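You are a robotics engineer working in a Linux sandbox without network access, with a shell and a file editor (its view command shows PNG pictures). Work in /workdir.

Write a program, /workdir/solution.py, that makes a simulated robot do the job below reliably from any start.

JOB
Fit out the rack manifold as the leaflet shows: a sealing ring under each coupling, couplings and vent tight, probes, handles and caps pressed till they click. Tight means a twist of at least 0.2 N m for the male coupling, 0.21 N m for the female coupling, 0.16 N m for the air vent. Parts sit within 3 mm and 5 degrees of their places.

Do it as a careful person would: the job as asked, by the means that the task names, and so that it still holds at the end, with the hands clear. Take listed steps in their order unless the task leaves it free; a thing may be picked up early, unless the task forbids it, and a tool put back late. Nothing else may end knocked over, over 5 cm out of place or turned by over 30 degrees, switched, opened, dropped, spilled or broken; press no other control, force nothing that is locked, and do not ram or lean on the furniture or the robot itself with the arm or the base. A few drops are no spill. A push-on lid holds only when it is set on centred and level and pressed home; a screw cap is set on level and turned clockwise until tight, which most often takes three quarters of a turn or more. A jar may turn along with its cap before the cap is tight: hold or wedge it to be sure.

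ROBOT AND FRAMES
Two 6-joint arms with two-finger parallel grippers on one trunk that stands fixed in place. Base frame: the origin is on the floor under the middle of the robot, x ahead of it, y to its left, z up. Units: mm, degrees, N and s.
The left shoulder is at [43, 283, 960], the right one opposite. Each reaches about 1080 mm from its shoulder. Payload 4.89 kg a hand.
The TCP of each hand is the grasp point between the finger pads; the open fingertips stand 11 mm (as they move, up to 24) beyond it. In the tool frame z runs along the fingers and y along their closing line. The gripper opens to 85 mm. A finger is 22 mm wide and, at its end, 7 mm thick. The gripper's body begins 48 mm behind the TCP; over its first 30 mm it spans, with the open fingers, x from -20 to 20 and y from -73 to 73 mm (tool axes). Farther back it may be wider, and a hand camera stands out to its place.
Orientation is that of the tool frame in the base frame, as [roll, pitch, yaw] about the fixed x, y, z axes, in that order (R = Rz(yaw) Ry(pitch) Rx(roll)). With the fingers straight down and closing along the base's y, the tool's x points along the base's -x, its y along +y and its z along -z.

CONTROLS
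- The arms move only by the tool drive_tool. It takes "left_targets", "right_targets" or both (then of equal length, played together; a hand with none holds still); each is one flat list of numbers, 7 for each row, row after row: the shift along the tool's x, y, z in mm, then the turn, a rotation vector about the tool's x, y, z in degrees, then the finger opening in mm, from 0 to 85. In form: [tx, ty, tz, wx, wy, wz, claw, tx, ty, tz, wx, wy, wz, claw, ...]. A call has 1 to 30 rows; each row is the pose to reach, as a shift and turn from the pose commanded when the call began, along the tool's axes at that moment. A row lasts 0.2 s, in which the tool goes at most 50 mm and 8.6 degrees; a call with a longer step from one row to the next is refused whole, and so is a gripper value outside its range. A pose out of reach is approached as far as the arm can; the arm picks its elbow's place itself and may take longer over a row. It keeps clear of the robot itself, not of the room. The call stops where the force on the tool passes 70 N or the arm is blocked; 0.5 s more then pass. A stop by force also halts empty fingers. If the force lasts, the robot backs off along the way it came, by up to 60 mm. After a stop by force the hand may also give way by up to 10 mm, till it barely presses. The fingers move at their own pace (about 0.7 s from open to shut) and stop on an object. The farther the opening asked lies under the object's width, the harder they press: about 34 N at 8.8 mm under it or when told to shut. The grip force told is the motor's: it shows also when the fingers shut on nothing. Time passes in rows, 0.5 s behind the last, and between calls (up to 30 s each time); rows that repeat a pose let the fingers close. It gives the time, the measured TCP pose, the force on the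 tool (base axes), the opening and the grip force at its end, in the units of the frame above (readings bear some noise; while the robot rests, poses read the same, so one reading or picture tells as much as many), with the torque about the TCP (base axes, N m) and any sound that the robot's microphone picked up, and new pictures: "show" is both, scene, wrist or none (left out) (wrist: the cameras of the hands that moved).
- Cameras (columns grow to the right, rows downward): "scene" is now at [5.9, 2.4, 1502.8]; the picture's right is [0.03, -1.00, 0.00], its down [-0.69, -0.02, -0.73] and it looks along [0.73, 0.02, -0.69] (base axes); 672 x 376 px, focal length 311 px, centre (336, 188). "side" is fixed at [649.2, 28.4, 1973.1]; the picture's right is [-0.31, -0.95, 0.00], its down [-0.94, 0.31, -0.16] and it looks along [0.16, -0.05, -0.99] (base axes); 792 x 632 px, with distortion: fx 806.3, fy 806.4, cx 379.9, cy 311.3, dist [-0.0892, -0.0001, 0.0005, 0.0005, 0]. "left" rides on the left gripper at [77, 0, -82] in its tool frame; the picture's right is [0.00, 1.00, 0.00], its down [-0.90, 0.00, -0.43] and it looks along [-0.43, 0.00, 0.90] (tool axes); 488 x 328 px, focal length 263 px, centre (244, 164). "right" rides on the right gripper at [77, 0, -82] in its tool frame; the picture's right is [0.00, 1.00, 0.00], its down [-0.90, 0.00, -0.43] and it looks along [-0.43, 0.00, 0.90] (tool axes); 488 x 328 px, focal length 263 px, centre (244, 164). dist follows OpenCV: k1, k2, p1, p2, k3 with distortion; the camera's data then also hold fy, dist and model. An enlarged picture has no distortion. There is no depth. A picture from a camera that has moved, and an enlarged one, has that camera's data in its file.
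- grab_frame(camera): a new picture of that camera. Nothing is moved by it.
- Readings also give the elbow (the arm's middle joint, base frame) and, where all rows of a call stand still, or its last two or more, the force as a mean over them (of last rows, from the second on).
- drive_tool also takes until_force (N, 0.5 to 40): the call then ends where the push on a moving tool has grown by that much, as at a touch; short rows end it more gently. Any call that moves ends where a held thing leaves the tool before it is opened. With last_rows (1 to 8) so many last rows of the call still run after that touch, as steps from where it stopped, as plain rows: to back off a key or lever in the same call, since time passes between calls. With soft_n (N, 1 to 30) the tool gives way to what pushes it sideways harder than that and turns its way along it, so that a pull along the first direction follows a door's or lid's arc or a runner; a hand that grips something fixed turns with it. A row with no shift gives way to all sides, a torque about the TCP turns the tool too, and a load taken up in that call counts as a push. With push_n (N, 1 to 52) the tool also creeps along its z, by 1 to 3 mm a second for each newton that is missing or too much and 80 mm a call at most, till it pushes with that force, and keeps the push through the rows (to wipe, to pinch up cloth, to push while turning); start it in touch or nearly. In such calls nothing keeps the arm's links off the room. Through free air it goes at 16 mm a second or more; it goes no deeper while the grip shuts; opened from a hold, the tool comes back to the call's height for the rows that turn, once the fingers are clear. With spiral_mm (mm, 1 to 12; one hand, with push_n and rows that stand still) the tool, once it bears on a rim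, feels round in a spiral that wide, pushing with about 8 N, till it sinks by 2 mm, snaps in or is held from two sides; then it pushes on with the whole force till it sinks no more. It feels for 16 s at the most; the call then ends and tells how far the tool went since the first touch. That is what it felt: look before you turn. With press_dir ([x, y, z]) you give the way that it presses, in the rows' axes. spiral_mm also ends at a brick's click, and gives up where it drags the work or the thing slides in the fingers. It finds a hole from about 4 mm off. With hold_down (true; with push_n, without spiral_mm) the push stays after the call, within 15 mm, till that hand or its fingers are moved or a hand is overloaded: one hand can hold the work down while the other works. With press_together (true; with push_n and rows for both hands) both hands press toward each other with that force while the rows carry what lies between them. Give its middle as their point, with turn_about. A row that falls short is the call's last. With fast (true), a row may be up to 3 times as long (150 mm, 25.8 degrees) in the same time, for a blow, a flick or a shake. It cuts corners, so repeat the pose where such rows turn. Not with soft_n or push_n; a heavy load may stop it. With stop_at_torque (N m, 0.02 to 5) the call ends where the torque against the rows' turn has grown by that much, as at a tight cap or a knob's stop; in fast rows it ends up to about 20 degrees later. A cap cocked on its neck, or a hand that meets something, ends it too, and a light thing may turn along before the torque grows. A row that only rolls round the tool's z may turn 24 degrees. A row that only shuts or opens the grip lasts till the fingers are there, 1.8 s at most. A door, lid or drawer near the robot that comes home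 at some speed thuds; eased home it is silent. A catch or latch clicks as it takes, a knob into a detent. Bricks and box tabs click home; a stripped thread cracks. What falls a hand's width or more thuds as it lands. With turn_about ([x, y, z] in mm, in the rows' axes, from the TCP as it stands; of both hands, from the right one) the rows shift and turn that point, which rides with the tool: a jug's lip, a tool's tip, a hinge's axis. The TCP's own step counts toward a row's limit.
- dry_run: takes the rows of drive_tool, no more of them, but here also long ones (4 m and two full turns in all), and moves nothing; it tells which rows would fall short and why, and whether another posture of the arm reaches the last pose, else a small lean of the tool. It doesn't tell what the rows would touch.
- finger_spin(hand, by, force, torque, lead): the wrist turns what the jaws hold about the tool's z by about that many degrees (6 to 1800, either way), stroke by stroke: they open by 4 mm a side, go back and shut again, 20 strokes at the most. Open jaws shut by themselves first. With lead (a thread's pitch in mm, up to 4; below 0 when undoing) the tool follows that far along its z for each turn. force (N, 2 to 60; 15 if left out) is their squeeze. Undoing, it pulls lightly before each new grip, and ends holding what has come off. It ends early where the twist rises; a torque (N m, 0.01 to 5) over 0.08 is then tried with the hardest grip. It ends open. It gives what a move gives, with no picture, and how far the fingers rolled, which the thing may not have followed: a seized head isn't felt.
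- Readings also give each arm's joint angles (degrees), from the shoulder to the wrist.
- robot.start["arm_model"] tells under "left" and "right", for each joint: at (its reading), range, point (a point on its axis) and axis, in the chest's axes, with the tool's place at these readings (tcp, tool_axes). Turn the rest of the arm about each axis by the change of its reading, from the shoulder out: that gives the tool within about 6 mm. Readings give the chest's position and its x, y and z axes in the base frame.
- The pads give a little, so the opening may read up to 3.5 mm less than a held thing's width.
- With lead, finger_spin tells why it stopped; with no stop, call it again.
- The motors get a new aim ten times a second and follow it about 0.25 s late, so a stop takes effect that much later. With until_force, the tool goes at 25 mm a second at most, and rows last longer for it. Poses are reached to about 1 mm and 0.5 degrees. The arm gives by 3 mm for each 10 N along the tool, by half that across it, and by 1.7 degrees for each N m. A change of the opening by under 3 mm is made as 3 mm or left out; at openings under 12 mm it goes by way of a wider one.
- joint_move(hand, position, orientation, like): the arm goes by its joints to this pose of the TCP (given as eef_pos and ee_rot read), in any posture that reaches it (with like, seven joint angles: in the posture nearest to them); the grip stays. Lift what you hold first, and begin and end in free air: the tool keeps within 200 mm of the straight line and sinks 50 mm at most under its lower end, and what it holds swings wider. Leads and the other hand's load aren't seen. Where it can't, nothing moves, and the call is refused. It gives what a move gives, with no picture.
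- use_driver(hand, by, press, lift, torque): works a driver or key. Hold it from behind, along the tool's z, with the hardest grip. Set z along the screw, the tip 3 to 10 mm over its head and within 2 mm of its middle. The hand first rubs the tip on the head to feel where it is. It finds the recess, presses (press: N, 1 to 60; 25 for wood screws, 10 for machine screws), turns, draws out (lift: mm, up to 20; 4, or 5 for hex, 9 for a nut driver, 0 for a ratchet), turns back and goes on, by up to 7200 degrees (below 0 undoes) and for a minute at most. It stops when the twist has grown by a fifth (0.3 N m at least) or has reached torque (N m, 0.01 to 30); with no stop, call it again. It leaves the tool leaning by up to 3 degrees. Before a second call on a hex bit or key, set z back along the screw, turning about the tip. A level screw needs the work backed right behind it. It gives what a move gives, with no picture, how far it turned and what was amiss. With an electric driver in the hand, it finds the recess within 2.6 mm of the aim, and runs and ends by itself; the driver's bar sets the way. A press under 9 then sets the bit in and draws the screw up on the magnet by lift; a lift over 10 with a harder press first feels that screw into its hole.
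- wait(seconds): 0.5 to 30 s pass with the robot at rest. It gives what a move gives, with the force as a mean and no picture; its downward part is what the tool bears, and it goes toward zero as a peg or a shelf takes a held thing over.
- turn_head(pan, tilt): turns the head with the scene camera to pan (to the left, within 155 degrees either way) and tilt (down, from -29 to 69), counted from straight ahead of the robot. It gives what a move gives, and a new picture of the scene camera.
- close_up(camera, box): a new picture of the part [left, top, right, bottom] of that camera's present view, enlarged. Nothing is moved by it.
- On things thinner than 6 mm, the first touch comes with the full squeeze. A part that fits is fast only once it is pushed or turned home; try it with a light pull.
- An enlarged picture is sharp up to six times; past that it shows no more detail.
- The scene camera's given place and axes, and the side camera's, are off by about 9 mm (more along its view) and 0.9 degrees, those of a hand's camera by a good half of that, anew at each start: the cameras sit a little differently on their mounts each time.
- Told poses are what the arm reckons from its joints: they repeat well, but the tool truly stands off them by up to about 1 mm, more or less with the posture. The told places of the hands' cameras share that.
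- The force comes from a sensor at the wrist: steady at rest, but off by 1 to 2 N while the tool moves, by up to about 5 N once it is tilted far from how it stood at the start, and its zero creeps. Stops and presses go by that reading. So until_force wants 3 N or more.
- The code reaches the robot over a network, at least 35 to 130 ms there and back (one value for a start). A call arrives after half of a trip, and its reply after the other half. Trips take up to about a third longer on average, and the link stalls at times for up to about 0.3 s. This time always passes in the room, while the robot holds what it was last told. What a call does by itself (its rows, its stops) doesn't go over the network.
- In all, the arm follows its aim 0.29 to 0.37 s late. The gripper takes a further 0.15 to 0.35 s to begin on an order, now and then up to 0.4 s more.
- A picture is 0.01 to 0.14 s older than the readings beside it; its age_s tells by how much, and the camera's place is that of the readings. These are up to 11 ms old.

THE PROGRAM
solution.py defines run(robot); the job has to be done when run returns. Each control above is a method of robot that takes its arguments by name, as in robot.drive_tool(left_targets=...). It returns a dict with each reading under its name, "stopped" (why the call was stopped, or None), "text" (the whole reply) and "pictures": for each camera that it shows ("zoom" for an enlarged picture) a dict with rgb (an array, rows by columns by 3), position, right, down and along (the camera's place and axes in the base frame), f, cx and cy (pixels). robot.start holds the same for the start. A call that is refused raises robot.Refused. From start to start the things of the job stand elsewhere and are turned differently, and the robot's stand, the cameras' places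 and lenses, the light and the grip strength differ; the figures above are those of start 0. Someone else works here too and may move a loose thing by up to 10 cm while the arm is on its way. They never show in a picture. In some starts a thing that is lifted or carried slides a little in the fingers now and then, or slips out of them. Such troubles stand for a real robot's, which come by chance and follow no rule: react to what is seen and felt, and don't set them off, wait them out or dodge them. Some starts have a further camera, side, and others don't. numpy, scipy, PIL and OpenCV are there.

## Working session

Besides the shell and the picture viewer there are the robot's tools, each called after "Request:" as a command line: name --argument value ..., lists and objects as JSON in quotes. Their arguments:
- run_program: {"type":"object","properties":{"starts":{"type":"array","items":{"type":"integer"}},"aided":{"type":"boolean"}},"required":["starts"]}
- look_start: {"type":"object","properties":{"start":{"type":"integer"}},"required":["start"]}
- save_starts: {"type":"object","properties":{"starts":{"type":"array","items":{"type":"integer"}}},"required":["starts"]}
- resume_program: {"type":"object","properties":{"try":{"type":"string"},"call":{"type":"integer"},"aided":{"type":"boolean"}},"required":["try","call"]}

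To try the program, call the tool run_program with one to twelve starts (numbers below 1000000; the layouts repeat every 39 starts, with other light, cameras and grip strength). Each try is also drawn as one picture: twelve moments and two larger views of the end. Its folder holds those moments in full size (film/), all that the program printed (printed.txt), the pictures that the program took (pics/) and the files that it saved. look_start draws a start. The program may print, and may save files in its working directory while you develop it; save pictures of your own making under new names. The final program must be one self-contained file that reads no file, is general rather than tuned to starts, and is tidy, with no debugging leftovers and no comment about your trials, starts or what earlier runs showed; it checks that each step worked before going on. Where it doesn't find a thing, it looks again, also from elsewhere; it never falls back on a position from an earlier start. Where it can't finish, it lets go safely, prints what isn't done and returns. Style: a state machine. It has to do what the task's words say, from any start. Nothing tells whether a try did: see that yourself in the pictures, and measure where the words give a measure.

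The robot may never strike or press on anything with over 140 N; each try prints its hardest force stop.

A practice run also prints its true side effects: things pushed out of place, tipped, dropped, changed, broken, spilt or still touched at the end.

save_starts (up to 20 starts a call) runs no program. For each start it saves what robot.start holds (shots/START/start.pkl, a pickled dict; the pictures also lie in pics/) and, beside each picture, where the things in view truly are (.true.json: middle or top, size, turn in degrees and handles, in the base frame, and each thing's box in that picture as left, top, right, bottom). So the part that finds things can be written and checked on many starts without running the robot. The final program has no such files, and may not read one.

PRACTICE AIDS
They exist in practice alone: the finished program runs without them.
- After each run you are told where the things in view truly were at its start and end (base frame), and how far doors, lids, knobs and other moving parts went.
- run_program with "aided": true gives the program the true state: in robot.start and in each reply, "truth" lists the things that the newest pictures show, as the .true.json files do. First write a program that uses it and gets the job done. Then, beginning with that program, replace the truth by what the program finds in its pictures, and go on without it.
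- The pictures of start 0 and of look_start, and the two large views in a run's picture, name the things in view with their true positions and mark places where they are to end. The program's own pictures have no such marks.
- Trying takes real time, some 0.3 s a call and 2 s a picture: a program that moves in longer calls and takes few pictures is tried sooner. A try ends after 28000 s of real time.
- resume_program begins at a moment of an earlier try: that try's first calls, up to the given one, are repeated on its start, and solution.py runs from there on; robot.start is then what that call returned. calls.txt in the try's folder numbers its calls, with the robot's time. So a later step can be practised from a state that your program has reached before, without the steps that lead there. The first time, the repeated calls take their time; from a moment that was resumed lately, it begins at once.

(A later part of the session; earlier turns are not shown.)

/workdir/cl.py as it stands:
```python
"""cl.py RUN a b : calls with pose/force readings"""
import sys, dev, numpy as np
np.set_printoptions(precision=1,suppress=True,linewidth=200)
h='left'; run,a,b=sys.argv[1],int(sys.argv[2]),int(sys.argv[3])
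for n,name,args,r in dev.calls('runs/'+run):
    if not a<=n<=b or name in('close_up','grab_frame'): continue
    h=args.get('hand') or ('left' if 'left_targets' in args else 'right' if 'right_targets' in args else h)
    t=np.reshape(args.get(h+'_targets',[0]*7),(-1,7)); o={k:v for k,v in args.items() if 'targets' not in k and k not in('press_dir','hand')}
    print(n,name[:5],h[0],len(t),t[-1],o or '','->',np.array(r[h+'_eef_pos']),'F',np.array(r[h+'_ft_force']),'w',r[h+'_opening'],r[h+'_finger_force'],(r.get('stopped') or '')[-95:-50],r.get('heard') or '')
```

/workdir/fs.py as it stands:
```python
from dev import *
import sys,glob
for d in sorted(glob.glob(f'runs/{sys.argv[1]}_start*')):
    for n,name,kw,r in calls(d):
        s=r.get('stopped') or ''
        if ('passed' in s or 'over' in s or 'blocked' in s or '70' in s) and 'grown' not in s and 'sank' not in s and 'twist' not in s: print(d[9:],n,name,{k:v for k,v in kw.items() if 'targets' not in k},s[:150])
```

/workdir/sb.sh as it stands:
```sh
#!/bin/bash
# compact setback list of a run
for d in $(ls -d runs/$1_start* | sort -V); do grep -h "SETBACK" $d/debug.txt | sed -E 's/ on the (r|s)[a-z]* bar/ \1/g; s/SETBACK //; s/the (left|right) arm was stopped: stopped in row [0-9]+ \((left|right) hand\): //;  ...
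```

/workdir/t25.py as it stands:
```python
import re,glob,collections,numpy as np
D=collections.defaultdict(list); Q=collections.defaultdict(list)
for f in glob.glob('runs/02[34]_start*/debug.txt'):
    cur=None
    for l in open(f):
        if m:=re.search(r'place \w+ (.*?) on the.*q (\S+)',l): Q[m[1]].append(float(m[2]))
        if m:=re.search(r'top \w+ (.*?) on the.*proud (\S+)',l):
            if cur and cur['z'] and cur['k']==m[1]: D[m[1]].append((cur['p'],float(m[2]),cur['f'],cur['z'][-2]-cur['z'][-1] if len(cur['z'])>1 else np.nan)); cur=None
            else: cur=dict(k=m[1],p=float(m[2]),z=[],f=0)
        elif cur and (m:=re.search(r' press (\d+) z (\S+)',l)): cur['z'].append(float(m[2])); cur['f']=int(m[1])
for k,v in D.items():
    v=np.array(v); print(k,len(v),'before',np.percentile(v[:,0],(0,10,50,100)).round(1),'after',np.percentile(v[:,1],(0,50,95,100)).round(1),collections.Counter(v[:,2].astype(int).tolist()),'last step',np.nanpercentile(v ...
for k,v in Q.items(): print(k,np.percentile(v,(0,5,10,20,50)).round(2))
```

Request:
run_program --starts '[39,40,41,47,48,50,52,55,60,62,64,69]'

```text
start 39: the program ran to its end; ended at 2491 s after 1431 calls; force stops 0; side effects: none; picture: runs/027_start39/film.png
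truly, at the start (base frame, mm): rack manifold middle [790.0, 17.0, 777.0], turned -90.0 degrees; small sealing ring middle [701.0, 271.0, 761.0], turned -84.0 degrees; large sealing ring middle [695.0, 326.0, 761.0], turned -84.0 degrees; small sealing ring middle [763.0, 278.0, 761.0], turned -84.0 degrees; large sealing ring middle [756.0, 333.0, 761.0], turned -84.0 degrees; male coupling middle [915.0, -64.0, 752.0], turned 124.0 degrees; small dust cap middle [615.0, -246.0, 750.0], turned 22.0 degrees; female coupling middle [842.0, -290.0, 764.0], turned -27.0 degrees; large dust cap middle [976.0, -380.0, 747.0], turned 54.0 degrees; temperature probe middle [937.0, 214.0, 749.0], turned -119.0 degrees; valve handle middle [940.0, 299.0, 747.0], turned -136.0 degrees; male coupling middle [727.0, -285.0, 762.0], turned 163.0 degrees; small dust cap middle [940.0, -131.0, 750.0], turned 136.0 degrees; female coupling middle [831.0, -204.0, 764.0], turned -111.0 degrees; large dust cap middle [925.0, -236.0, 747.0], turned -154.0 degrees; temperature probe middle [821.0, 268.0, 759.0], turned 171.0 degrees
truly, at the end (base frame, mm): rack manifold middle [790.0, 17.0, 777.0], turned -90.0 degrees; small sealing ring middle [748.0, 45.0, 806.0], turned 46.0 degrees; large sealing ring middle [748.0, -20.0, 806.0], turned -138.0 degrees; small sealing ring middle [832.0, 45.0, 806.0], turned -136.0 degrees; large sealing ring middle [832.0, -20.0, 806.0], turned -90.0 degrees; male coupling middle [748.0, 45.0, 825.0], turned -151.0 degrees; small dust cap middle [748.0, 45.0, 848.0], turned -12.0 degrees; female coupling middle [748.0, -20.0, 827.0], turned -73.0 degrees; large dust cap middle [748.0, -20.0, 855.0], turned 140.0 degrees; temperature probe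 middle [832.0, -70.0, 822.0], turned -173.0 degrees; valve handle middle [748.0, 122.0, 812.0], turned -90.0 degrees; male coupling middle [832.0, 45.0, 825.0], turned 148.0 degrees; small dust cap middle [832.0, 45.0, 848.0], turned 39.0 degrees; female coupling middle [832.0, -20.0, 827.0], turned -25.0 degrees; large dust cap middle [832.0, -20.0, 855.0], turned -142.0 degrees; temperature probe middle [748.0, -70.0, 822.0], turned -178.0 degrees
left: [] setbacks 2

start 40: the program ran to its end; ended at 2318 s after 1282 calls; force stops 0; side effects: none; picture: runs/027_start40/film.png
truly, at the start (base frame, mm): rack manifold middle [790.0, 117.0, 777.0], turned -90.0 degrees; small sealing ring middle [738.0, 345.0, 761.0], turned -90.0 degrees; large sealing ring middle [738.0, 400.0, 761.0], turned -90.0 degrees; small sealing ring middle [800.0, 345.0, 761.0], turned -90.0 degrees; large sealing ring middle [800.0, 400.0, 761.0], turned -90.0 degrees; male coupling middle [648.0, -116.0, 752.0], turned -110.0 degrees; small dust cap middle [811.0, -204.0, 760.0], turned -160.0 degrees; female coupling middle [646.0, 41.0, 754.0], turned -71.0 degrees; large dust cap middle [762.0, -154.0, 757.0], turned 11.0 degrees; temperature probe middle [686.0, 513.0, 749.0], turned -73.0 degrees; valve handle middle [927.0, 387.0, 747.0], turned 19.0 degrees; male coupling middle [943.0, -223.0, 752.0], turned -93.0 degrees; small dust cap middle [791.0, -312.0, 750.0], turned 117.0 degrees; female coupling middle [647.0, -32.0, 754.0], turned 160.0 degrees; large dust cap middle [551.0, -166.0, 747.0], turned 163.0 degrees; temperature probe middle [839.0, 346.0, 759.0], turned -89.0 degrees
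truly, at the end (base frame, mm): rack manifold middle [789.0, 117.0, 777.0], turned -90.0 degrees; small sealing ring middle [747.0, 146.0, 806.0], turned -71.0 degrees; large sealing ring middle [747.0, 81.0, 806.0], turned -145.0 degrees; small sealing ring middle [832.0, 145.0, 806.0], turned -149.0 degrees; large sealing ring middle [831.0, 80.0, 806.0], turned -127.0 degrees; male coupling middle [747.0, 145.0, 825.0], turned 38.0 degrees; small dust cap middle [747.0, 145.0, 848.0], turned 170.0 degrees; female coupling middle [747.0, 80.0, 827.0], turned -45.0 degrees; large dust cap middle [747.0, 80.0, 855.0], turned 64.0 degrees; temperature probe middle [747.0, 30.0, 821.0], turned -179.0 degrees; valve handle middle [748.0, 222.0, 812.0], turned -90.0 degrees; male coupling middle [831.0, 145.0, 825.0], turned 150.0 degrees; small dust cap middle [831.0, 145.0, 848.0], turned -62.0 degrees; female coupling middle [831.0, 80.0, 827.0], turned 155.0 degrees; large dust cap middle [831.0, 80.0, 855.0], turned 175.0 degrees; temperature probe middle [831.0, 30.0, 822.0], turned 167.0 degrees
left: [] setbacks 2

start 41: the program ran to its end; ended at 2291 s after 1286 calls; force stops 0; side effects: none; picture: runs/027_start41/film.png
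truly, at the start (base frame, mm): rack manifold middle [791.0, 18.0, 777.0], turned 176.0 degrees; small sealing ring middle [788.0, 245.0, 761.0], turned -90.0 degrees; large sealing ring middle [788.0, 300.0, 761.0], turned -90.0 degrees; small sealing ring middle [850.0, 245.0, 761.0], turned -90.0 degrees; large sealing ring middle [850.0, 300.0, 761.0], turned -90.0 degrees; male coupling middle [803.0, -258.0, 763.0], turned 49.0 degrees; small dust cap middle [1038.0, -180.0, 750.0], turned 153.0 degrees; female coupling middle [702.0, -257.0, 754.0], turned 7.0 degrees; large dust cap middle [696.0, -360.0, 747.0], turned -86.0 degrees; temperature probe middle [813.0, 421.0, 749.0], turned -96.0 degrees; valve handle middle [703.0, 233.0, 747.0], turned 5.0 degrees; male coupling middle [969.0, -384.0, 752.0], turned 118.0 degrees; small dust cap middle [714.0, -172.0, 750.0], turned 29.0 degrees; female coupling middle [987.0, -225.0, 755.0], turned 135.0 degrees; large dust cap middle [897.0, -238.0, 757.0], turned 17.0 degrees; temperature probe middle [915.0, 380.0, 759.0], turned 25.0 degrees
truly, at the end (base frame, mm): rack manifold middle [751.0, 10.0, 777.0], turned 176.0 degrees; small sealing ring middle [776.0, -35.0, 806.0], turned -71.0 degrees; large sealing ring middle [711.0, -29.0, 806.0], turned -175.0 degrees; small sealing ring middle [782.0, 50.0, 806.0], turned -142.0 degrees; large sealing ring middle [717.0, 55.0, 806.0], turned -152.0 degrees; male coupling middle [782.0, 50.0, 825.0], turned 7.0 degrees; small dust cap middle [782.0, 50.0, 848.0], turned 44.0 degrees; female coupling middle [717.0, 54.0, 827.0], turned -5.0 degrees; large dust cap middle [717.0, 54.0, 855.0], turned -26.0 degrees; temperature probe middle [661.0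, -26.0, 822.0], turned 96.0 degrees; valve handle middle [858.0, 44.0, 812.0], turned -4.0 degrees; male coupling middle [776.0, -34.0, 825.0], turned 24.0 degrees; small dust cap middle [776.0, -34.0, 848.0], turned 14.0 degrees; female coupling middle [711.0, -30.0, 827.0], turned 163.0 degrees; large dust cap middle [711.0, -30.0, 856.0], turned 13.0 degrees; temperature probe middle [667.0, 58.0, 823.0], turned 172.0 degrees
left: [] setbacks 0

start 47: the program ran to its end; ended at 2607 s after 1417 calls; force stops 1, the hardest at 70 N; side effects: none; picture: runs/027_start47/film.png
truly, at the start (base frame, mm): rack manifold middle [811.0, -27.0, 777.0], turned -86.0 degrees; small sealing ring middle [773.0, 199.0, 761.0], turned -92.0 degrees; large sealing ring middle [775.0, 254.0, 761.0], turned -92.0 degrees; small sealing ring middle [835.0, 197.0, 761.0], turned -92.0 degrees; large sealing ring middle [837.0, 252.0, 761.0], turned -92.0 degrees; male coupling middle [853.0, -276.0, 762.0], turned -125.0 degrees; small dust cap middle [849.0, -455.0, 750.0], turned 32.0 degrees; female coupling middle [752.0, -453.0, 754.0], turned 173.0 degrees; large dust cap middle [934.0, -442.0, 747.0], turned 95.0 degrees; temperature probe middle [673.0, 176.0, 749.0], turned 40.0 degrees; valve handle middle [662.0, 97.0, 747.0], turned 97.0 degrees; male coupling middle [681.0, -301.0, 753.0], turned 127.0 degrees; small dust cap middle [815.0, -210.0, 751.0], turned -170.0 degrees; female coupling middle [945.0, -347.0, 754.0], turned -165.0 degrees; large dust cap middle [582.0, -320.0, 747.0], turned 144.0 degrees; temperature probe middle [762.0, 317.0, 759.0], turned 167.0 degrees
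truly, at the end (base frame, mm): rack manifold middle [810.0, -29.0, 777.0], turned -86.0 degrees; small sealing ring middle [766.0, -3.0, 806.0], turned -131.0 degrees; large sealing ring middle [770.0, -68.0, 806.0], turned 15.0 degrees; small sealing ring middle [850.0, 2.0, 806.0], turned 55.0 degrees; large sealing ring middle [854.0, -63.0, 806.0], turned -122.0 degrees; male coupling middle [766.0, -3.0, 825.0], turned 110.0 degrees; small dust cap middle [766.0, -3.0, 848.0], turned 26.0 degrees; female coupling middle [770.0, -68.0, 827.0], turned -21.0 degrees; large dust cap middle [770.0, -68.0, 855.0], turned 78.0 degrees; temperature probe middle [857.0, -113.0, 822.0], turned -118.0 degrees; valve handle middle [761.0, 74.0, 812.0], turned -87.0 degrees; male coupling middle [850.0, 2.0, 825.0], turned 6.0 degrees; small dust cap middle [850.0, 2.0, 848.0], turned -164.0 degrees; female coupling middle [854.0, -63.0, 827.0], turned 100.0 degrees; large dust cap middle [854.0, -63.0, 855.0], turned -130.0 degrees; temperature probe middle [773.0, -118.0, 821.0], turned 180.0 degrees
left: [] setbacks 4

start 48: the program ran to its end; ended at 2488 s after 1366 calls; force stops 0; side effects: none; picture: runs/027_start48/film.png
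truly, at the start (base frame, mm): rack manifold middle [790.0, 17.0, 777.0], turned -90.0 degrees; small sealing ring middle [748.0, 269.0, 761.0], turned -90.0 degrees; large sealing ring middle [748.0, 324.0, 761.0], turned -90.0 degrees; small sealing ring middle [810.0, 269.0, 761.0], turned -90.0 degrees; large sealing ring middle [810.0, 324.0, 761.0], turned -90.0 degrees; male coupling middle [664.0, -166.0, 752.0], turned -45.0 degrees; small dust cap middle [963.0, 33.0, 750.0], turned 8.0 degrees; female coupling middle [755.0, -182.0, 762.0], turned 89.0 degrees; large dust cap middle [642.0, -414.0, 747.0], turned -91.0 degrees; temperature probe middle [924.0, 214.0, 749.0], turned 139.0 degrees; valve handle middle [657.0, 242.0, 747.0], turned -152.0 degrees; male coupling middle [655.0, 21.0, 752.0], turned 3.0 degrees; small dust cap middle [674.0, -62.0, 750.0], turned 84.0 degrees; female coupling middle [877.0, -196.0, 764.0], turned -174.0 degrees; large dust cap middle [948.0, -176.0, 747.0], turned 71.0 degrees; temperature probe middle [948.0, -7.0, 749.0], turned 173.0 degrees
truly, at the end (base frame, mm): rack manifold middle [790.0, 16.0, 777.0], turned -90.0 degrees; small sealing ring middle [748.0, 44.0, 806.0], turned -90.0 degrees; large sealing ring middle [748.0, -21.0, 806.0], turned -138.0 degrees; small sealing ring middle [832.0, 44.0, 806.0], turned -84.0 degrees; large sealing ring middle [832.0, -21.0, 806.0], turned -55.0 degrees; male coupling middle [748.0, 44.0, 825.0], turned -42.0 degrees; small dust cap middle [748.0, 44.0, 848.0], turned -97.0 degrees; female coupling middle [748.0, -21.0, 827.0], turned -84.0 degrees; large dust cap middle [748.0, -21.0, 855.0], turned 0.0 degrees; temperature probe middle [748.0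, -71.0, 822.0], turned 67.0 degrees; valve handle middle [748.0, 121.0, 812.0], turned -90.0 degrees; male coupling middle [832.0, 44.0, 825.0], turned 157.0 degrees; small dust cap middle [832.0, 44.0, 848.0], turned 63.0 degrees; female coupling middle [832.0, -21.0, 827.0], turned -72.0 degrees; large dust cap middle [832.0, -21.0, 855.0], turned -31.0 degrees; temperature probe middle [832.0, -71.0, 822.0], turned -177.0 degrees
left: [] setbacks 2

start 50: the program ran to its end; ended at 2428 s after 1312 calls; force stops 0; side effects: none; picture: runs/027_start50/film.png
truly, at the start (base frame, mm): rack manifold middle [659.0, 61.0, 777.0], turned -180.0 degrees; small sealing ring middle [738.0, 295.0, 761.0], turned -90.0 degrees; large sealing ring middle [738.0, 350.0, 761.0], turned -90.0 degrees; small sealing ring middle [800.0, 295.0, 761.0], turned -90.0 degrees; large sealing ring middle [800.0, 350.0, 761.0], turned -90.0 degrees; male coupling middle [804.0, -322.0, 755.0], turned -12.0 degrees; small dust cap middle [859.0, -156.0, 760.0], turned -149.0 degrees; female coupling middle [957.0, -283.0, 754.0], turned -135.0 degrees; large dust cap middle [550.0, -151.0, 747.0], turned 135.0 degrees; temperature probe middle [765.0, 213.0, 749.0], turned 74.0 degrees; valve handle middle [741.0, 458.0, 747.0], turned 168.0 degrees; male coupling middle [947.0, -20.0, 752.0], turned 125.0 degrees; small dust cap middle [829.0, -103.0, 750.0], turned 18.0 degrees; female coupling middle [648.0, -153.0, 754.0], turned 30.0 degrees; large dust cap middle [868.0, -296.0, 755.0], turned 29.0 degrees; temperature probe middle [795.0, 260.0, 759.0], turned -83.0 degrees
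truly, at the end (base frame, mm): rack manifold middle [659.0, 61.0, 777.0], turned -180.0 degrees; small sealing ring middle [687.0, 19.0, 806.0], turned -66.0 degrees; large sealing ring middle [622.0, 18.0, 806.0], turned -65.0 degrees; small sealing ring middle [687.0, 103.0, 806.0], turned -81.0 degrees; large sealing ring middle [622.0, 102.0, 806.0], turned -145.0 degrees; male coupling middle [687.0, 103.0, 825.0], turned -111.0 degrees; small dust cap middle [688.0, 102.0, 849.0], turned -77.0 degrees; female coupling middle [622.0, 102.0, 827.0], turned -113.0 degrees; large dust cap middle [622.0, 102.0, 855.0], turned 129.0 degrees; temperature probe middle [572.0, 18.0, 822.0], turned -84.0 degrees; valve handle middle [764.0, 103.0, 812.0], turned 179.0 degrees; male coupling middle [687.0, 19.0, 825.0], turned 40.0 degrees; small dust cap middle [687.0, 19.0, 848.0], turned -94.0 degrees; female coupling middle [622.0, 18.0, 827.0], turned -114.0 degrees; large dust cap middle [622.0, 18.0, 855.0], turned 53.0 degrees; temperature probe middle [572.0, 102.0, 821.0], turned -159.0 degrees
left: [] setbacks 0

start 52: the program ran to its end; ended at 2258 s after 1309 calls; force stops 0; side effects: none; picture: runs/027_start52/film.png
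truly, at the start (base frame, mm): rack manifold middle [827.0, 21.0, 777.0], turned -89.0 degrees; small sealing ring middle [738.0, 245.0, 761.0], turned -90.0 degrees; large sealing ring middle [738.0, 300.0, 761.0], turned -90.0 degrees; small sealing ring middle [800.0, 245.0, 761.0], turned -90.0 degrees; large sealing ring middle [800.0, 300.0, 761.0], turned -90.0 degrees; male coupling middle [658.0, -23.0, 752.0], turned -89.0 degrees; small dust cap middle [937.0, -253.0, 750.0], turned -160.0 degrees; female coupling middle [873.0, -177.0, 760.0], turned 82.0 degrees; large dust cap middle [884.0, -297.0, 757.0], turned 91.0 degrees; temperature probe middle [671.0, 375.0, 749.0], turned 20.0 degrees; valve handle middle [951.0, 351.0, 747.0], turned -62.0 degrees; male coupling middle [792.0, -393.0, 752.0], turned 164.0 degrees; small dust cap middle [603.0, -253.0, 750.0], turned -64.0 degrees; female coupling middle [943.0, -298.0, 754.0], turned -87.0 degrees; large dust cap middle [962.0, -166.0, 747.0], turned -79.0 degrees; temperature probe middle [759.0, 416.0, 749.0], turned -43.0 degrees
truly, at the end (base frame, mm): rack manifold middle [790.0, 20.0, 777.0], turned -89.0 degrees; small sealing ring middle [748.0, 47.0, 806.0], turned -77.0 degrees; large sealing ring middle [749.0, -18.0, 806.0], turned -61.0 degrees; small sealing ring middle [832.0, 49.0, 806.0], turned -114.0 degrees; large sealing ring middle [833.0, -16.0, 806.0], turned -169.0 degrees; male coupling middle [748.0, 47.0, 825.0], turned 1.0 degrees; small dust cap middle [748.0, 47.0, 848.0], turned -118.0 degrees; female coupling middle [749.0, -18.0, 827.0], turned 91.0 degrees; large dust cap middle [749.0, -18.0, 855.0], turned 157.0 degrees; temperature probe middle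 [835.0, -66.0, 822.0], turned -172.0 degrees; valve handle middle [746.0, 124.0, 812.0], turned -89.0 degrees; male coupling middle [832.0, 49.0, 825.0], turned 44.0 degrees; small dust cap middle [832.0, 49.0, 848.0], turned 20.0 degrees; female coupling middle [833.0, -16.0, 827.0], turned -51.0 degrees; large dust cap middle [833.0, -16.0, 855.0], turned -72.0 degrees; temperature probe middle [751.0, -68.0, 822.0], turned -179.0 degrees
left: [] setbacks 1

start 55: the program ran to its end; ended at 2552 s after 1436 calls; force stops 0; side effects: none; picture: runs/027_start55/film.png
truly, at the start (base frame, mm): rack manifold middle [805.0, -18.0, 777.0], turned -90.0 degrees; small sealing ring middle [707.0, 233.0, 761.0], turned -87.0 degrees; large sealing ring middle [704.0, 288.0, 761.0], turned -87.0 degrees; small sealing ring middle [769.0, 236.0, 761.0], turned -87.0 degrees; large sealing ring middle [766.0, 291.0, 761.0], turned -87.0 degrees; male coupling middle [672.0, -76.0, 752.0], turned -17.0 degrees; small dust cap middle [986.0, -403.0, 750.0], turned -136.0 degrees; female coupling middle [663.0, -131.0, 754.0], turned -41.0 degrees; large dust cap middle [799.0, -460.0, 747.0], turned 121.0 degrees; temperature probe middle [652.0, 264.0, 750.0], turned -175.0 degrees; valve handle middle [919.0, 172.0, 747.0], turned 95.0 degrees; male coupling middle [946.0, -6.0, 752.0], turned -23.0 degrees; small dust cap middle [872.0, -223.0, 751.0], turned -3.0 degrees; female coupling middle [667.0, -288.0, 754.0], turned 169.0 degrees; large dust cap middle [927.0, -181.0, 747.0], turned -35.0 degrees; temperature probe middle [603.0, 231.0, 749.0], turned 46.0 degrees
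truly, at the end (base frame, mm): rack manifold middle [805.0, -19.0, 777.0], turned -90.0 degrees; small sealing ring middle [763.0, 10.0, 806.0], turned -71.0 degrees; large sealing ring middle [762.0, -56.0, 806.0], turned -135.0 degrees; small sealing ring middle [847.0, 9.0, 806.0], turned -105.0 degrees; large sealing ring middle [847.0, -56.0, 806.0], turned -87.0 degrees; male coupling middle [763.0, 9.0, 825.0], turned 25.0 degrees; small dust cap middle [763.0, 9.0, 848.0], turned -156.0 degrees; female coupling middle [763.0, -56.0, 827.0], turned -79.0 degrees; large dust cap middle [763.0, -56.0, 855.0], turned -146.0 degrees; temperature probe middle [763.0, -106.0, 822.0], turned -152.0 degrees; valve handle middle [763.0, 86.0, 812.0], turned -90.0 degrees; male coupling middle [847.0, 9.0, 825.0], turned 108.0 degrees; small dust cap middle [847.0, 9.0, 848.0], turned 71.0 degrees; female coupling middle [847.0, -56.0, 827.0], turned -4.0 degrees; large dust cap middle [847.0, -56.0, 855.0], turned -47.0 degrees; temperature probe middle [847.0, -106.0, 822.0], turned -179.0 degrees
left: [] setbacks 1

start 60: the program ran to its end; ended at 2277 s after 1305 calls; force stops 0; side effects: none; picture: runs/027_start60/film.png
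truly, at the start (base frame, mm): rack manifold middle [890.0, 117.0, 777.0], turned -90.0 degrees; small sealing ring middle [787.0, 381.0, 761.0], turned -90.0 degrees; large sealing ring middle [787.0, 436.0, 761.0], turned -90.0 degrees; small sealing ring middle [849.0, 381.0, 761.0], turned -90.0 degrees; large sealing ring middle [849.0, 436.0, 761.0], turned -90.0 degrees; male coupling middle [1026.0, -9.0, 752.0], turned -155.0 degrees; small dust cap middle [741.0, 52.0, 750.0], turned 122.0 degrees; female coupling middle [1015.0, -214.0, 759.0], turned 122.0 degrees; large dust cap middle [936.0, -261.0, 757.0], turned -159.0 degrees; temperature probe middle [1038.0, 360.0, 749.0], turned -91.0 degrees; valve handle middle [745.0, 275.0, 747.0], turned 125.0 degrees; male coupling middle [763.0, 117.0, 752.0], turned 93.0 degrees; small dust cap middle [704.0, -22.0, 750.0], turned 46.0 degrees; female coupling middle [864.0, -304.0, 754.0], turned 54.0 degrees; large dust cap middle [1037.0, -98.0, 747.0], turned 19.0 degrees; temperature probe middle [755.0, 199.0, 749.0], turned -53.0 degrees
truly, at the end (base frame, mm): rack manifold middle [795.0, 76.0, 777.0], turned -89.0 degrees; small sealing ring middle [753.0, 103.0, 806.0], turned -158.0 degrees; large sealing ring middle [754.0, 38.0, 806.0], turned -169.0 degrees; small sealing ring middle [837.0, 105.0, 806.0], turned -154.0 degrees; large sealing ring middle [838.0, 40.0, 806.0], turned 177.0 degrees; male coupling middle [753.0, 103.0, 825.0], turned 35.0 degrees; small dust cap middle [753.0, 103.0, 848.0], turned -161.0 degrees; female coupling middle [754.0, 38.0, 827.0], turned 92.0 degrees; large dust cap middle [754.0, 38.0, 855.0], turned -104.0 degrees; temperature probe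 middle [839.0, -10.0, 822.0], turned 168.0 degrees; valve handle middle [751.0, 180.0, 812.0], turned 91.0 degrees; male coupling middle [837.0, 105.0, 825.0], turned -159.0 degrees; small dust cap middle [837.0, 105.0, 848.0], turned 31.0 degrees; female coupling middle [838.0, 40.0, 827.0], turned 114.0 degrees; large dust cap middle [838.0, 40.0, 855.0], turned 20.0 degrees; temperature probe middle [755.0, -12.0, 822.0], turned 178.0 degrees
left: [] setbacks 1

start 62: the program ran to its end; ended at 2482 s after 1480 calls; force stops 0; side effects: none; picture: runs/027_start62/film.png
truly, at the start (base frame, mm): rack manifold middle [840.0, 17.0, 777.0], turned -90.0 degrees; small sealing ring middle [816.0, 258.0, 761.0], turned -85.0 degrees; large sealing ring middle [812.0, 313.0, 761.0], turned -85.0 degrees; small sealing ring middle [878.0, 263.0, 761.0], turned -85.0 degrees; large sealing ring middle [873.0, 317.0, 761.0], turned -85.0 degrees; male coupling middle [985.0, -375.0, 752.0], turned -99.0 degrees; small dust cap middle [580.0, -214.0, 750.0], turned 156.0 degrees; female coupling middle [825.0, -385.0, 764.0], turned -138.0 degrees; large dust cap middle [730.0, -363.0, 753.0], turned -151.0 degrees; temperature probe middle [970.0, 86.0, 749.0], turned 26.0 degrees; valve handle middle [708.0, 240.0, 747.0], turned -141.0 degrees; male coupling middle [727.0, -294.0, 754.0], turned 91.0 degrees; small dust cap middle [714.0, -148.0, 750.0], turned 60.0 degrees; female coupling middle [714.0, -14.0, 754.0], turned 164.0 degrees; large dust cap middle [878.0, -315.0, 757.0], turned -26.0 degrees; temperature probe middle [892.0, 373.0, 759.0], turned -35.0 degrees
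truly, at the end (base frame, mm): rack manifold middle [816.0, 9.0, 777.0], turned -90.0 degrees; small sealing ring middle [858.0, 37.0, 806.0], turned -70.0 degrees; large sealing ring middle [859.0, -27.0, 806.0], turned -143.0 degrees; small sealing ring middle [774.0, 37.0, 806.0], turned -112.0 degrees; large sealing ring middle [775.0, -29.0, 806.0], turned -46.0 degrees; male coupling middle [774.0, 37.0, 825.0], turned -79.0 degrees; small dust cap middle [774.0, 37.0, 848.0], turned 108.0 degrees; female coupling middle [774.0, -28.0, 827.0], turned -11.0 degrees; large dust cap middle [774.0, -28.0, 855.0], turned -142.0 degrees; temperature probe middle [859.0, -78.0, 822.0], turned -173.0 degrees; valve handle middle [773.0, 114.0, 812.0], turned -90.0 degrees; male coupling middle [858.0, 37.0, 825.0], turned 151.0 degrees; small dust cap middle [858.0, 37.0, 848.0], turned 41.0 degrees; female coupling middle [858.0, -28.0, 827.0], turned -160.0 degrees; large dust cap middle [858.0, -28.0, 855.0], turned 39.0 degrees; temperature probe middle [775.0, -78.0, 821.0], turned -171.0 degrees
left: [] setbacks 2

start 64: the program ran to its end; ended at 2236 s after 1301 calls; force stops 0; side effects: none; picture: runs/027_start64/film.png
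truly, at the start (base frame, mm): rack manifold middle [790.0, 17.0, 777.0], turned -90.0 degrees; small sealing ring middle [724.0, 239.0, 761.0], turned -89.0 degrees; large sealing ring middle [723.0, 294.0, 761.0], turned -89.0 degrees; small sealing ring middle [786.0, 241.0, 761.0], turned -89.0 degrees; large sealing ring middle [785.0, 296.0, 761.0], turned -89.0 degrees; male coupling middle [659.0, 70.0, 752.0], turned 16.0 degrees; small dust cap middle [951.0, -153.0, 750.0], turned -123.0 degrees; female coupling middle [672.0, -157.0, 754.0], turned -33.0 degrees; large dust cap middle [905.0, -335.0, 754.0], turned 18.0 degrees; temperature probe middle [905.0, 45.0, 749.0], turned 49.0 degrees; valve handle middle [932.0, 252.0, 747.0], turned -31.0 degrees; male coupling middle [796.0, -389.0, 752.0], turned 168.0 degrees; small dust cap middle [934.0, -15.0, 750.0], turned 144.0 degrees; female coupling middle [839.0, -181.0, 761.0], turned 90.0 degrees; large dust cap middle [602.0, -211.0, 747.0], turned -77.0 degrees; temperature probe middle [729.0, 414.0, 749.0], turned -176.0 degrees
truly, at the end (base frame, mm): rack manifold middle [790.0, 16.0, 777.0], turned -90.0 degrees; small sealing ring middle [748.0, 44.0, 806.0], turned -79.0 degrees; large sealing ring middle [748.0, -21.0, 806.0], turned -153.0 degrees; small sealing ring middle [832.0, 44.0, 806.0], turned -112.0 degrees; large sealing ring middle [832.0, -21.0, 806.0], turned -159.0 degrees; male coupling middle [748.0, 44.0, 825.0], turned -39.0 degrees; small dust cap middle [748.0, 44.0, 848.0], turned -128.0 degrees; female coupling middle [748.0, -21.0, 827.0], turned 34.0 degrees; large dust cap middle [748.0, -21.0, 856.0], turned 15.0 degrees; temperature probe middle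 [832.0, -71.0, 821.0], turned -177.0 degrees; valve handle middle [748.0, 121.0, 812.0], turned 90.0 degrees; male coupling middle [832.0, 44.0, 825.0], turned 40.0 degrees; small dust cap middle [832.0, 44.0, 848.0], turned 136.0 degrees; female coupling middle [832.0, -21.0, 827.0], turned 128.0 degrees; large dust cap middle [832.0, -21.0, 855.0], turned 6.0 degrees; temperature probe middle [748.0, -71.0, 821.0], turned -175.0 degrees
left: [] setbacks 0

start 69: the program ran to its end; ended at 2250 s after 1224 calls; force stops 0; side effects: none; picture: runs/027_start69/film.png
truly, at the start (base frame, mm): rack manifold middle [673.0, 42.0, 777.0], turned -17.0 degrees; small sealing ring middle [728.0, 261.0, 761.0], turned -93.0 degrees; large sealing ring middle [731.0, 316.0, 761.0], turned -93.0 degrees; small sealing ring middle [790.0, 257.0, 761.0], turned -93.0 degrees; large sealing ring middle [793.0, 312.0, 761.0], turned -93.0 degrees; male coupling middle [917.0, -304.0, 752.0], turned 86.0 degrees; small dust cap middle [807.0, -128.0, 750.0], turned -123.0 degrees; female coupling middle [672.0, -145.0, 754.0], turned 81.0 degrees; large dust cap middle [699.0, -291.0, 755.0], turned -62.0 degrees; temperature probe middle [797.0, 390.0, 759.0], turned 82.0 degrees; valve handle middle [930.0, 216.0, 747.0], turned 119.0 degrees; male coupling middle [945.0, -75.0, 752.0], turned -92.0 degrees; small dust cap middle [914.0, -206.0, 750.0], turned 90.0 degrees; female coupling middle [737.0, -137.0, 754.0], turned -98.0 degrees; large dust cap middle [926.0, -387.0, 747.0], turned 131.0 degrees; temperature probe middle [896.0, 295.0, 751.0], turned -5.0 degrees
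truly, at the end (base frame, mm): rack manifold middle [673.0, 40.0, 777.0], turned -17.0 degrees; small sealing ring middle [659.0, 89.0, 806.0], turned -83.0 degrees; large sealing ring middle [721.0, 69.0, 806.0], turned -150.0 degrees; small sealing ring middle [634.0, 9.0, 806.0], turned -73.0 degrees; large sealing ring middle [696.0, -11.0, 806.0], turned -162.0 degrees; male coupling middle [634.0, 8.0, 825.0], turned -38.0 degrees; small dust cap middle [634.0, 8.0, 848.0], turned -77.0 degrees; female coupling middle [696.0, -11.0, 827.0], turned -146.0 degrees; large dust cap middle [696.0, -11.0, 855.0], turned -34.0 degrees; temperature probe middle [744.0, -26.0, 822.0], turned -104.0 degrees; valve handle middle [560.0, 31.0, 812.0], turned -17.0 degrees; male coupling middle [659.0, 89.0, 825.0], turned -26.0 degrees; small dust cap middle [659.0, 89.0, 848.0], turned -122.0 degrees; female coupling middle [721.0, 69.0, 827.0], turned -12.0 degrees; large dust cap middle [721.0, 69.0, 855.0], turned 173.0 degrees; temperature probe middle [769.0, 55.0, 822.0], turned -100.0 degrees
left: [] setbacks 0
```

```bash
cd /workdir; cp solution.py exp/dev_027.py; cp -r src exp/src_027; ./sb.sh 027 | cut -c1-150; python3 fs.py 027 | cut -c1-160; sed -i "s/runs\/02\[34\]/runs\/027/" t25.py; python3 t25.py | head -4; for a in "41 large" "50 small" "64 large" "41 probe"; do set -- $a; echo == $a; grep -A9 "top .*$2" runs/027_start$1/debug.txt | grep "top .*$2\|press \|heard" | sed 's/  */ /g; s/ on the//' | cut -c1-120 | head -14; done
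```

```text
39: 286 FIT green small ring s | the held thing left the tool
39: 1210 FIT blue small cap s | the held thing left the tool
40: 1214,1230 FIT blue large cap s | the fingers met something on their way to the blue large cap
47: 236 FIT green small ring r | the held thing left the tool
47: 412 FIT orange large ring s | the held thing left the tool
47: 853 FIT white probe r | the held thing left the tool
47: 923 PRESS white probe r | the white probe r has not clicked
48: 440 SCREW red male coupling r | the red male coupling r does not get tight
48: 792 MOVE_PART white probe r | the held thing left the tool
52: 562 FIT red female coupling r | the held thing left the tool
55: 402 FIT orange large ring r | the fingers did not close on the orange large ring
60: 1014 FIT blue handle s | the blue handle is not where it was
62: 581 MOVE_PART blue male coupling s | the blue male coupling is not where it was
62: 598 MOVE_PART blue male coupling s | the held thing left the tool
start47 903 drive_tool {'push_n': 35, 'press_dir': [0.0008745617384739679, -0.004362923818451553, 0.9999900999697549], 'soft_n': 1} stopped in row 6 (right hand
probe 24 before [ 5.5  5.8  6.8 14.8] after [-0.6 -0.1  0.7 14.7] Counter({25: 14, 15: 5, 35: 4, 52: 1}) last step [0.1 2.5 4.6]
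handle 24 before [1.  1.  1.2 1.5] after [-0.2 -0.   0.3  0.3] Counter({25: 18, 35: 4, 15: 2}) last step [0.6 0.9 1.1]
small cap 23 before [0.8 1.  1.2 1.5] after [-0.3  0.   0.3  1.5] Counter({25: 12, 15: 7, 35: 4}) last step [0.4 0.9 1.1]
large cap 24 before [1.  1.1 1.4 6.1] after [-0.1  0.2  1.1  1.5] Counter({25: 14, 15: 7, 35: 3}) last step [0.5 0.9 1.1]
== 41 large
1228 top red large cap return bar proud 1.2
1229 press 15 z 886.8 [-0.5 -0.4 15.9] [ 0.24 -0.37 0.4 -0.3 -0.1 -0. ]
1230 heard snap
1239 top red large cap return bar proud 1.5
1276 top blue large cap supply bar proud 1.2
1277 heard snap
1277 press 15 z 885.8 [ 0. -0.6 15.4] [-0.62 0.13 1.4 -0.3 -0. -0. ]
1284 top blue large cap supply bar proud 0.0
== 50 small
1119 top red small cap return bar proud 1.5
1120 press 15 z 882.8 [-0.7 -0.1 14. ] [-0.07 0.07 0.5 -0.4 0. -0. ]
1123 heard snap
1123 press 25 z 881.6 [ 0.1 -1.1 25. ] [ 0.41 -0.42 3.2 -0.6 -0.2 -0. ]
1132 top red small cap return bar proud 0.2
1169 top blue small cap supply bar proud 1.4
1170 press 15 z 882.8 [-1.6 -0.3 15.7] [ 0. 0.1 0.4 -0.2 0.3 0. ]
1171 heard snap
1179 top blue small cap supply bar proud 1.5
== 64 large
1222 top red large cap return bar proud 1.0
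1223 heard snap
1223 press 15 z 886.3 [-0.6 -2. 14. ] [-0.15 0.25 1.3 0.1 0.1 -0. ]
1229 top red large cap return bar proud 0.0
1289 top blue large cap supply bar proud 1.5
1290 press 15 z 887.1 [ 0. -0.8 15.1] [ 0.27 -0.17 1. -0.2 0.5 0. ]
1291 heard snap
1297 top blue large cap supply bar proud 1.2
== 41 probe
 764 top white probe return bar proud 6.9
 765 heard snap
 765 press 15 z 872.8 [-0.7 2.3 13.8] [ 0.24 0.58 7.2 -0.3 0.1 0. ]
 777 top white probe return bar proud -0.5
 839 top white probe supply bar proud 6.0
 840 heard snap
 840 press 15 z 874.1 [-0.5 0.9 10.8] [-0.09 0.12 5. -0.1 0.3 -0. ]
 846 top white probe supply bar proud 0.8
```

```bash
cd /workdir && python3 cl.py 027_start41 1222 1234 | cut -c1-400; echo; python3 cl.py 027_start50 1166 1174 | cut -c1-400
```

```text
1222 drive r 2 [ 0.9 -0.7 -1.9  0.   0.   0.  42. ]  -> [710.7 -30.2 895.9] F [ 0.8 -1.6 -0.8] w 41.9 0.2  
1223 drive r 4 [ -0.7   0.7 -12.5   0.2  -0.    6.9   0. ]  -> [710.8 -31.3 908.7] F [ 0.5 -1.4 -1. ] w 0.0 30.4  
1224 drive r 2 [0. 0. 8. 0. 0. 0. 0.]  -> [710.8 -31.2 900.9] F [ 0.2 -1.5 -0.5] w 0.0 30.4  
1225 drive r 2 [-0.  -0.1  0.3  0.1  0.   0.1  0. ]  -> [710.8 -31.2 901.1] F [ 0.2 -1.4 -0.8] w 0.0 30.2  
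1226 drive r 2 [-0.  -0.1  0.4  0.1  0.   0.1  0. ]  -> [710.7 -30.4 899.9] F [ 0.3 -1.3 -0.9] w 0.0 30.9  
1227 drive r 2 [-0.3  0.2 -0.3 -0.  -0.1 -0.1  0. ]  -> [710.9 -31.3 900.1] F [ 0.6 -1.3 -0.8] w 0.0 30.3  
1228 drive r 24 [ 0.4  0.1 28.6 -0.2  0.  -0.1  0. ] {'until_force': 4} -> [711.  -31.5 887.1] F [ 0.2 -1.4 -0.2] w 0.0 27.6  much as was asked; the commanded pose now li 
1229 drive r 8 [0. 0. 0. 0. 0. 0. 0.] {'push_n': 15, 'soft_n': 1} -> [710.8 -31.1 886.7] F [-0.5 -0.4 15.9] w 0.0 27.9  
1230 drive r 3 [ 1.1  1.1 -9.5  0.3  0.1  0.   0. ]  -> [710.8 -31.2 887.7] F [ 0.8 -1.4 -0.5] w 0.0 30.6  snap
1231 drive r 2 [-0.2  0.3 -1.  -0.1  0.4 -0.   0. ]  -> [712.1 -31.3 888.8] F [ 0.7 -1.6 -1. ] w 0.0 30.7  
1232 drive r 2 [-0.4 -0.4  0.1 -0.2 -0.  -0.   0. ]  -> [710.9 -31.1 888.8] F [ 0.8 -1.3 -0.5] w 0.0 30.6  
1233 drive r 2 [ 0.  0. -6.  0.  0.  0.  0.]  -> [711.  -32.  894.3] F [ 0.1 -1.2 -0.5] w 0.0 30.3  
1234 drive r 4 [  0.5  -0.  -13.7   0.1  -0.2  -0.2   0. ]  -> [711.1 -31.8 908.3] F [ 0.5 -2.2 -0.9] w 0.0 30.6  

1166 drive r 2 [ 0.  -0.3 -0.3  0.   0.   0.   0. ]  -> [688.7 101.4 901. ] F [ 0.1 -1.1  0.9] w 0.0 23.9  
1167 drive r 2 [ 0.1 -0.3 -0.2 -0.   0.   0.   0. ]  -> [687.6 101.  901.1] F [ 0.1 -0.5  0.2] w 0.0 24.1  
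1168 drive r 2 [ 0.3  0.3 -0.1 -0.  -0.2  0.   0. ]  -> [687.5 101.2 901.1] F [ 0.1 -0.6  0.8] w 0.0 23.9  
1169 drive r 30 [-0.3  0.3 35.8 -0.   0.1  0.   0. ] {'until_force': 4} -> [687.9 101.8 883.4] F [ 0.2 -0.6  2.2] w 0.0 19.5  much as was asked; the commanded pose now li 
1170 drive r 8 [0. 0. 0. 0. 0. 0. 0.] {'push_n': 15, 'soft_n': 1} -> [688.  101.8 883. ] F [-1.6 -0.3 15.7] w 0.0 19.7  
1171 drive r 3 [ 1.   1.1 -9.5  0.2 -0.3 -0.   0. ]  -> [688.2 101.8 884.9] F [ 0.5 -0.9  0.8] w 0.0 23.9  snap
1172 drive r 2 [-0.  -0.3 -0.1 -0.1 -0.   0.   0. ]  -> [688.2 101.8 885. ] F [ 0.2 -0.9  0.7] w 0.0 24.6  
1173 drive r 2 [-0.  0. -6.  0.  0.  0.  0.]  -> [687.9 101.6 891.2] F [ 0.1 -0.5  0.3] w 0.0 24.1  
1174 drive r 4 [ -0.3   0.3 -18.4   0.1   0.1   0.    0. ]  -> [688.8 102.1 908.9] F [ 0.7 -0.8  0.5] w 0.0 23.9  
```

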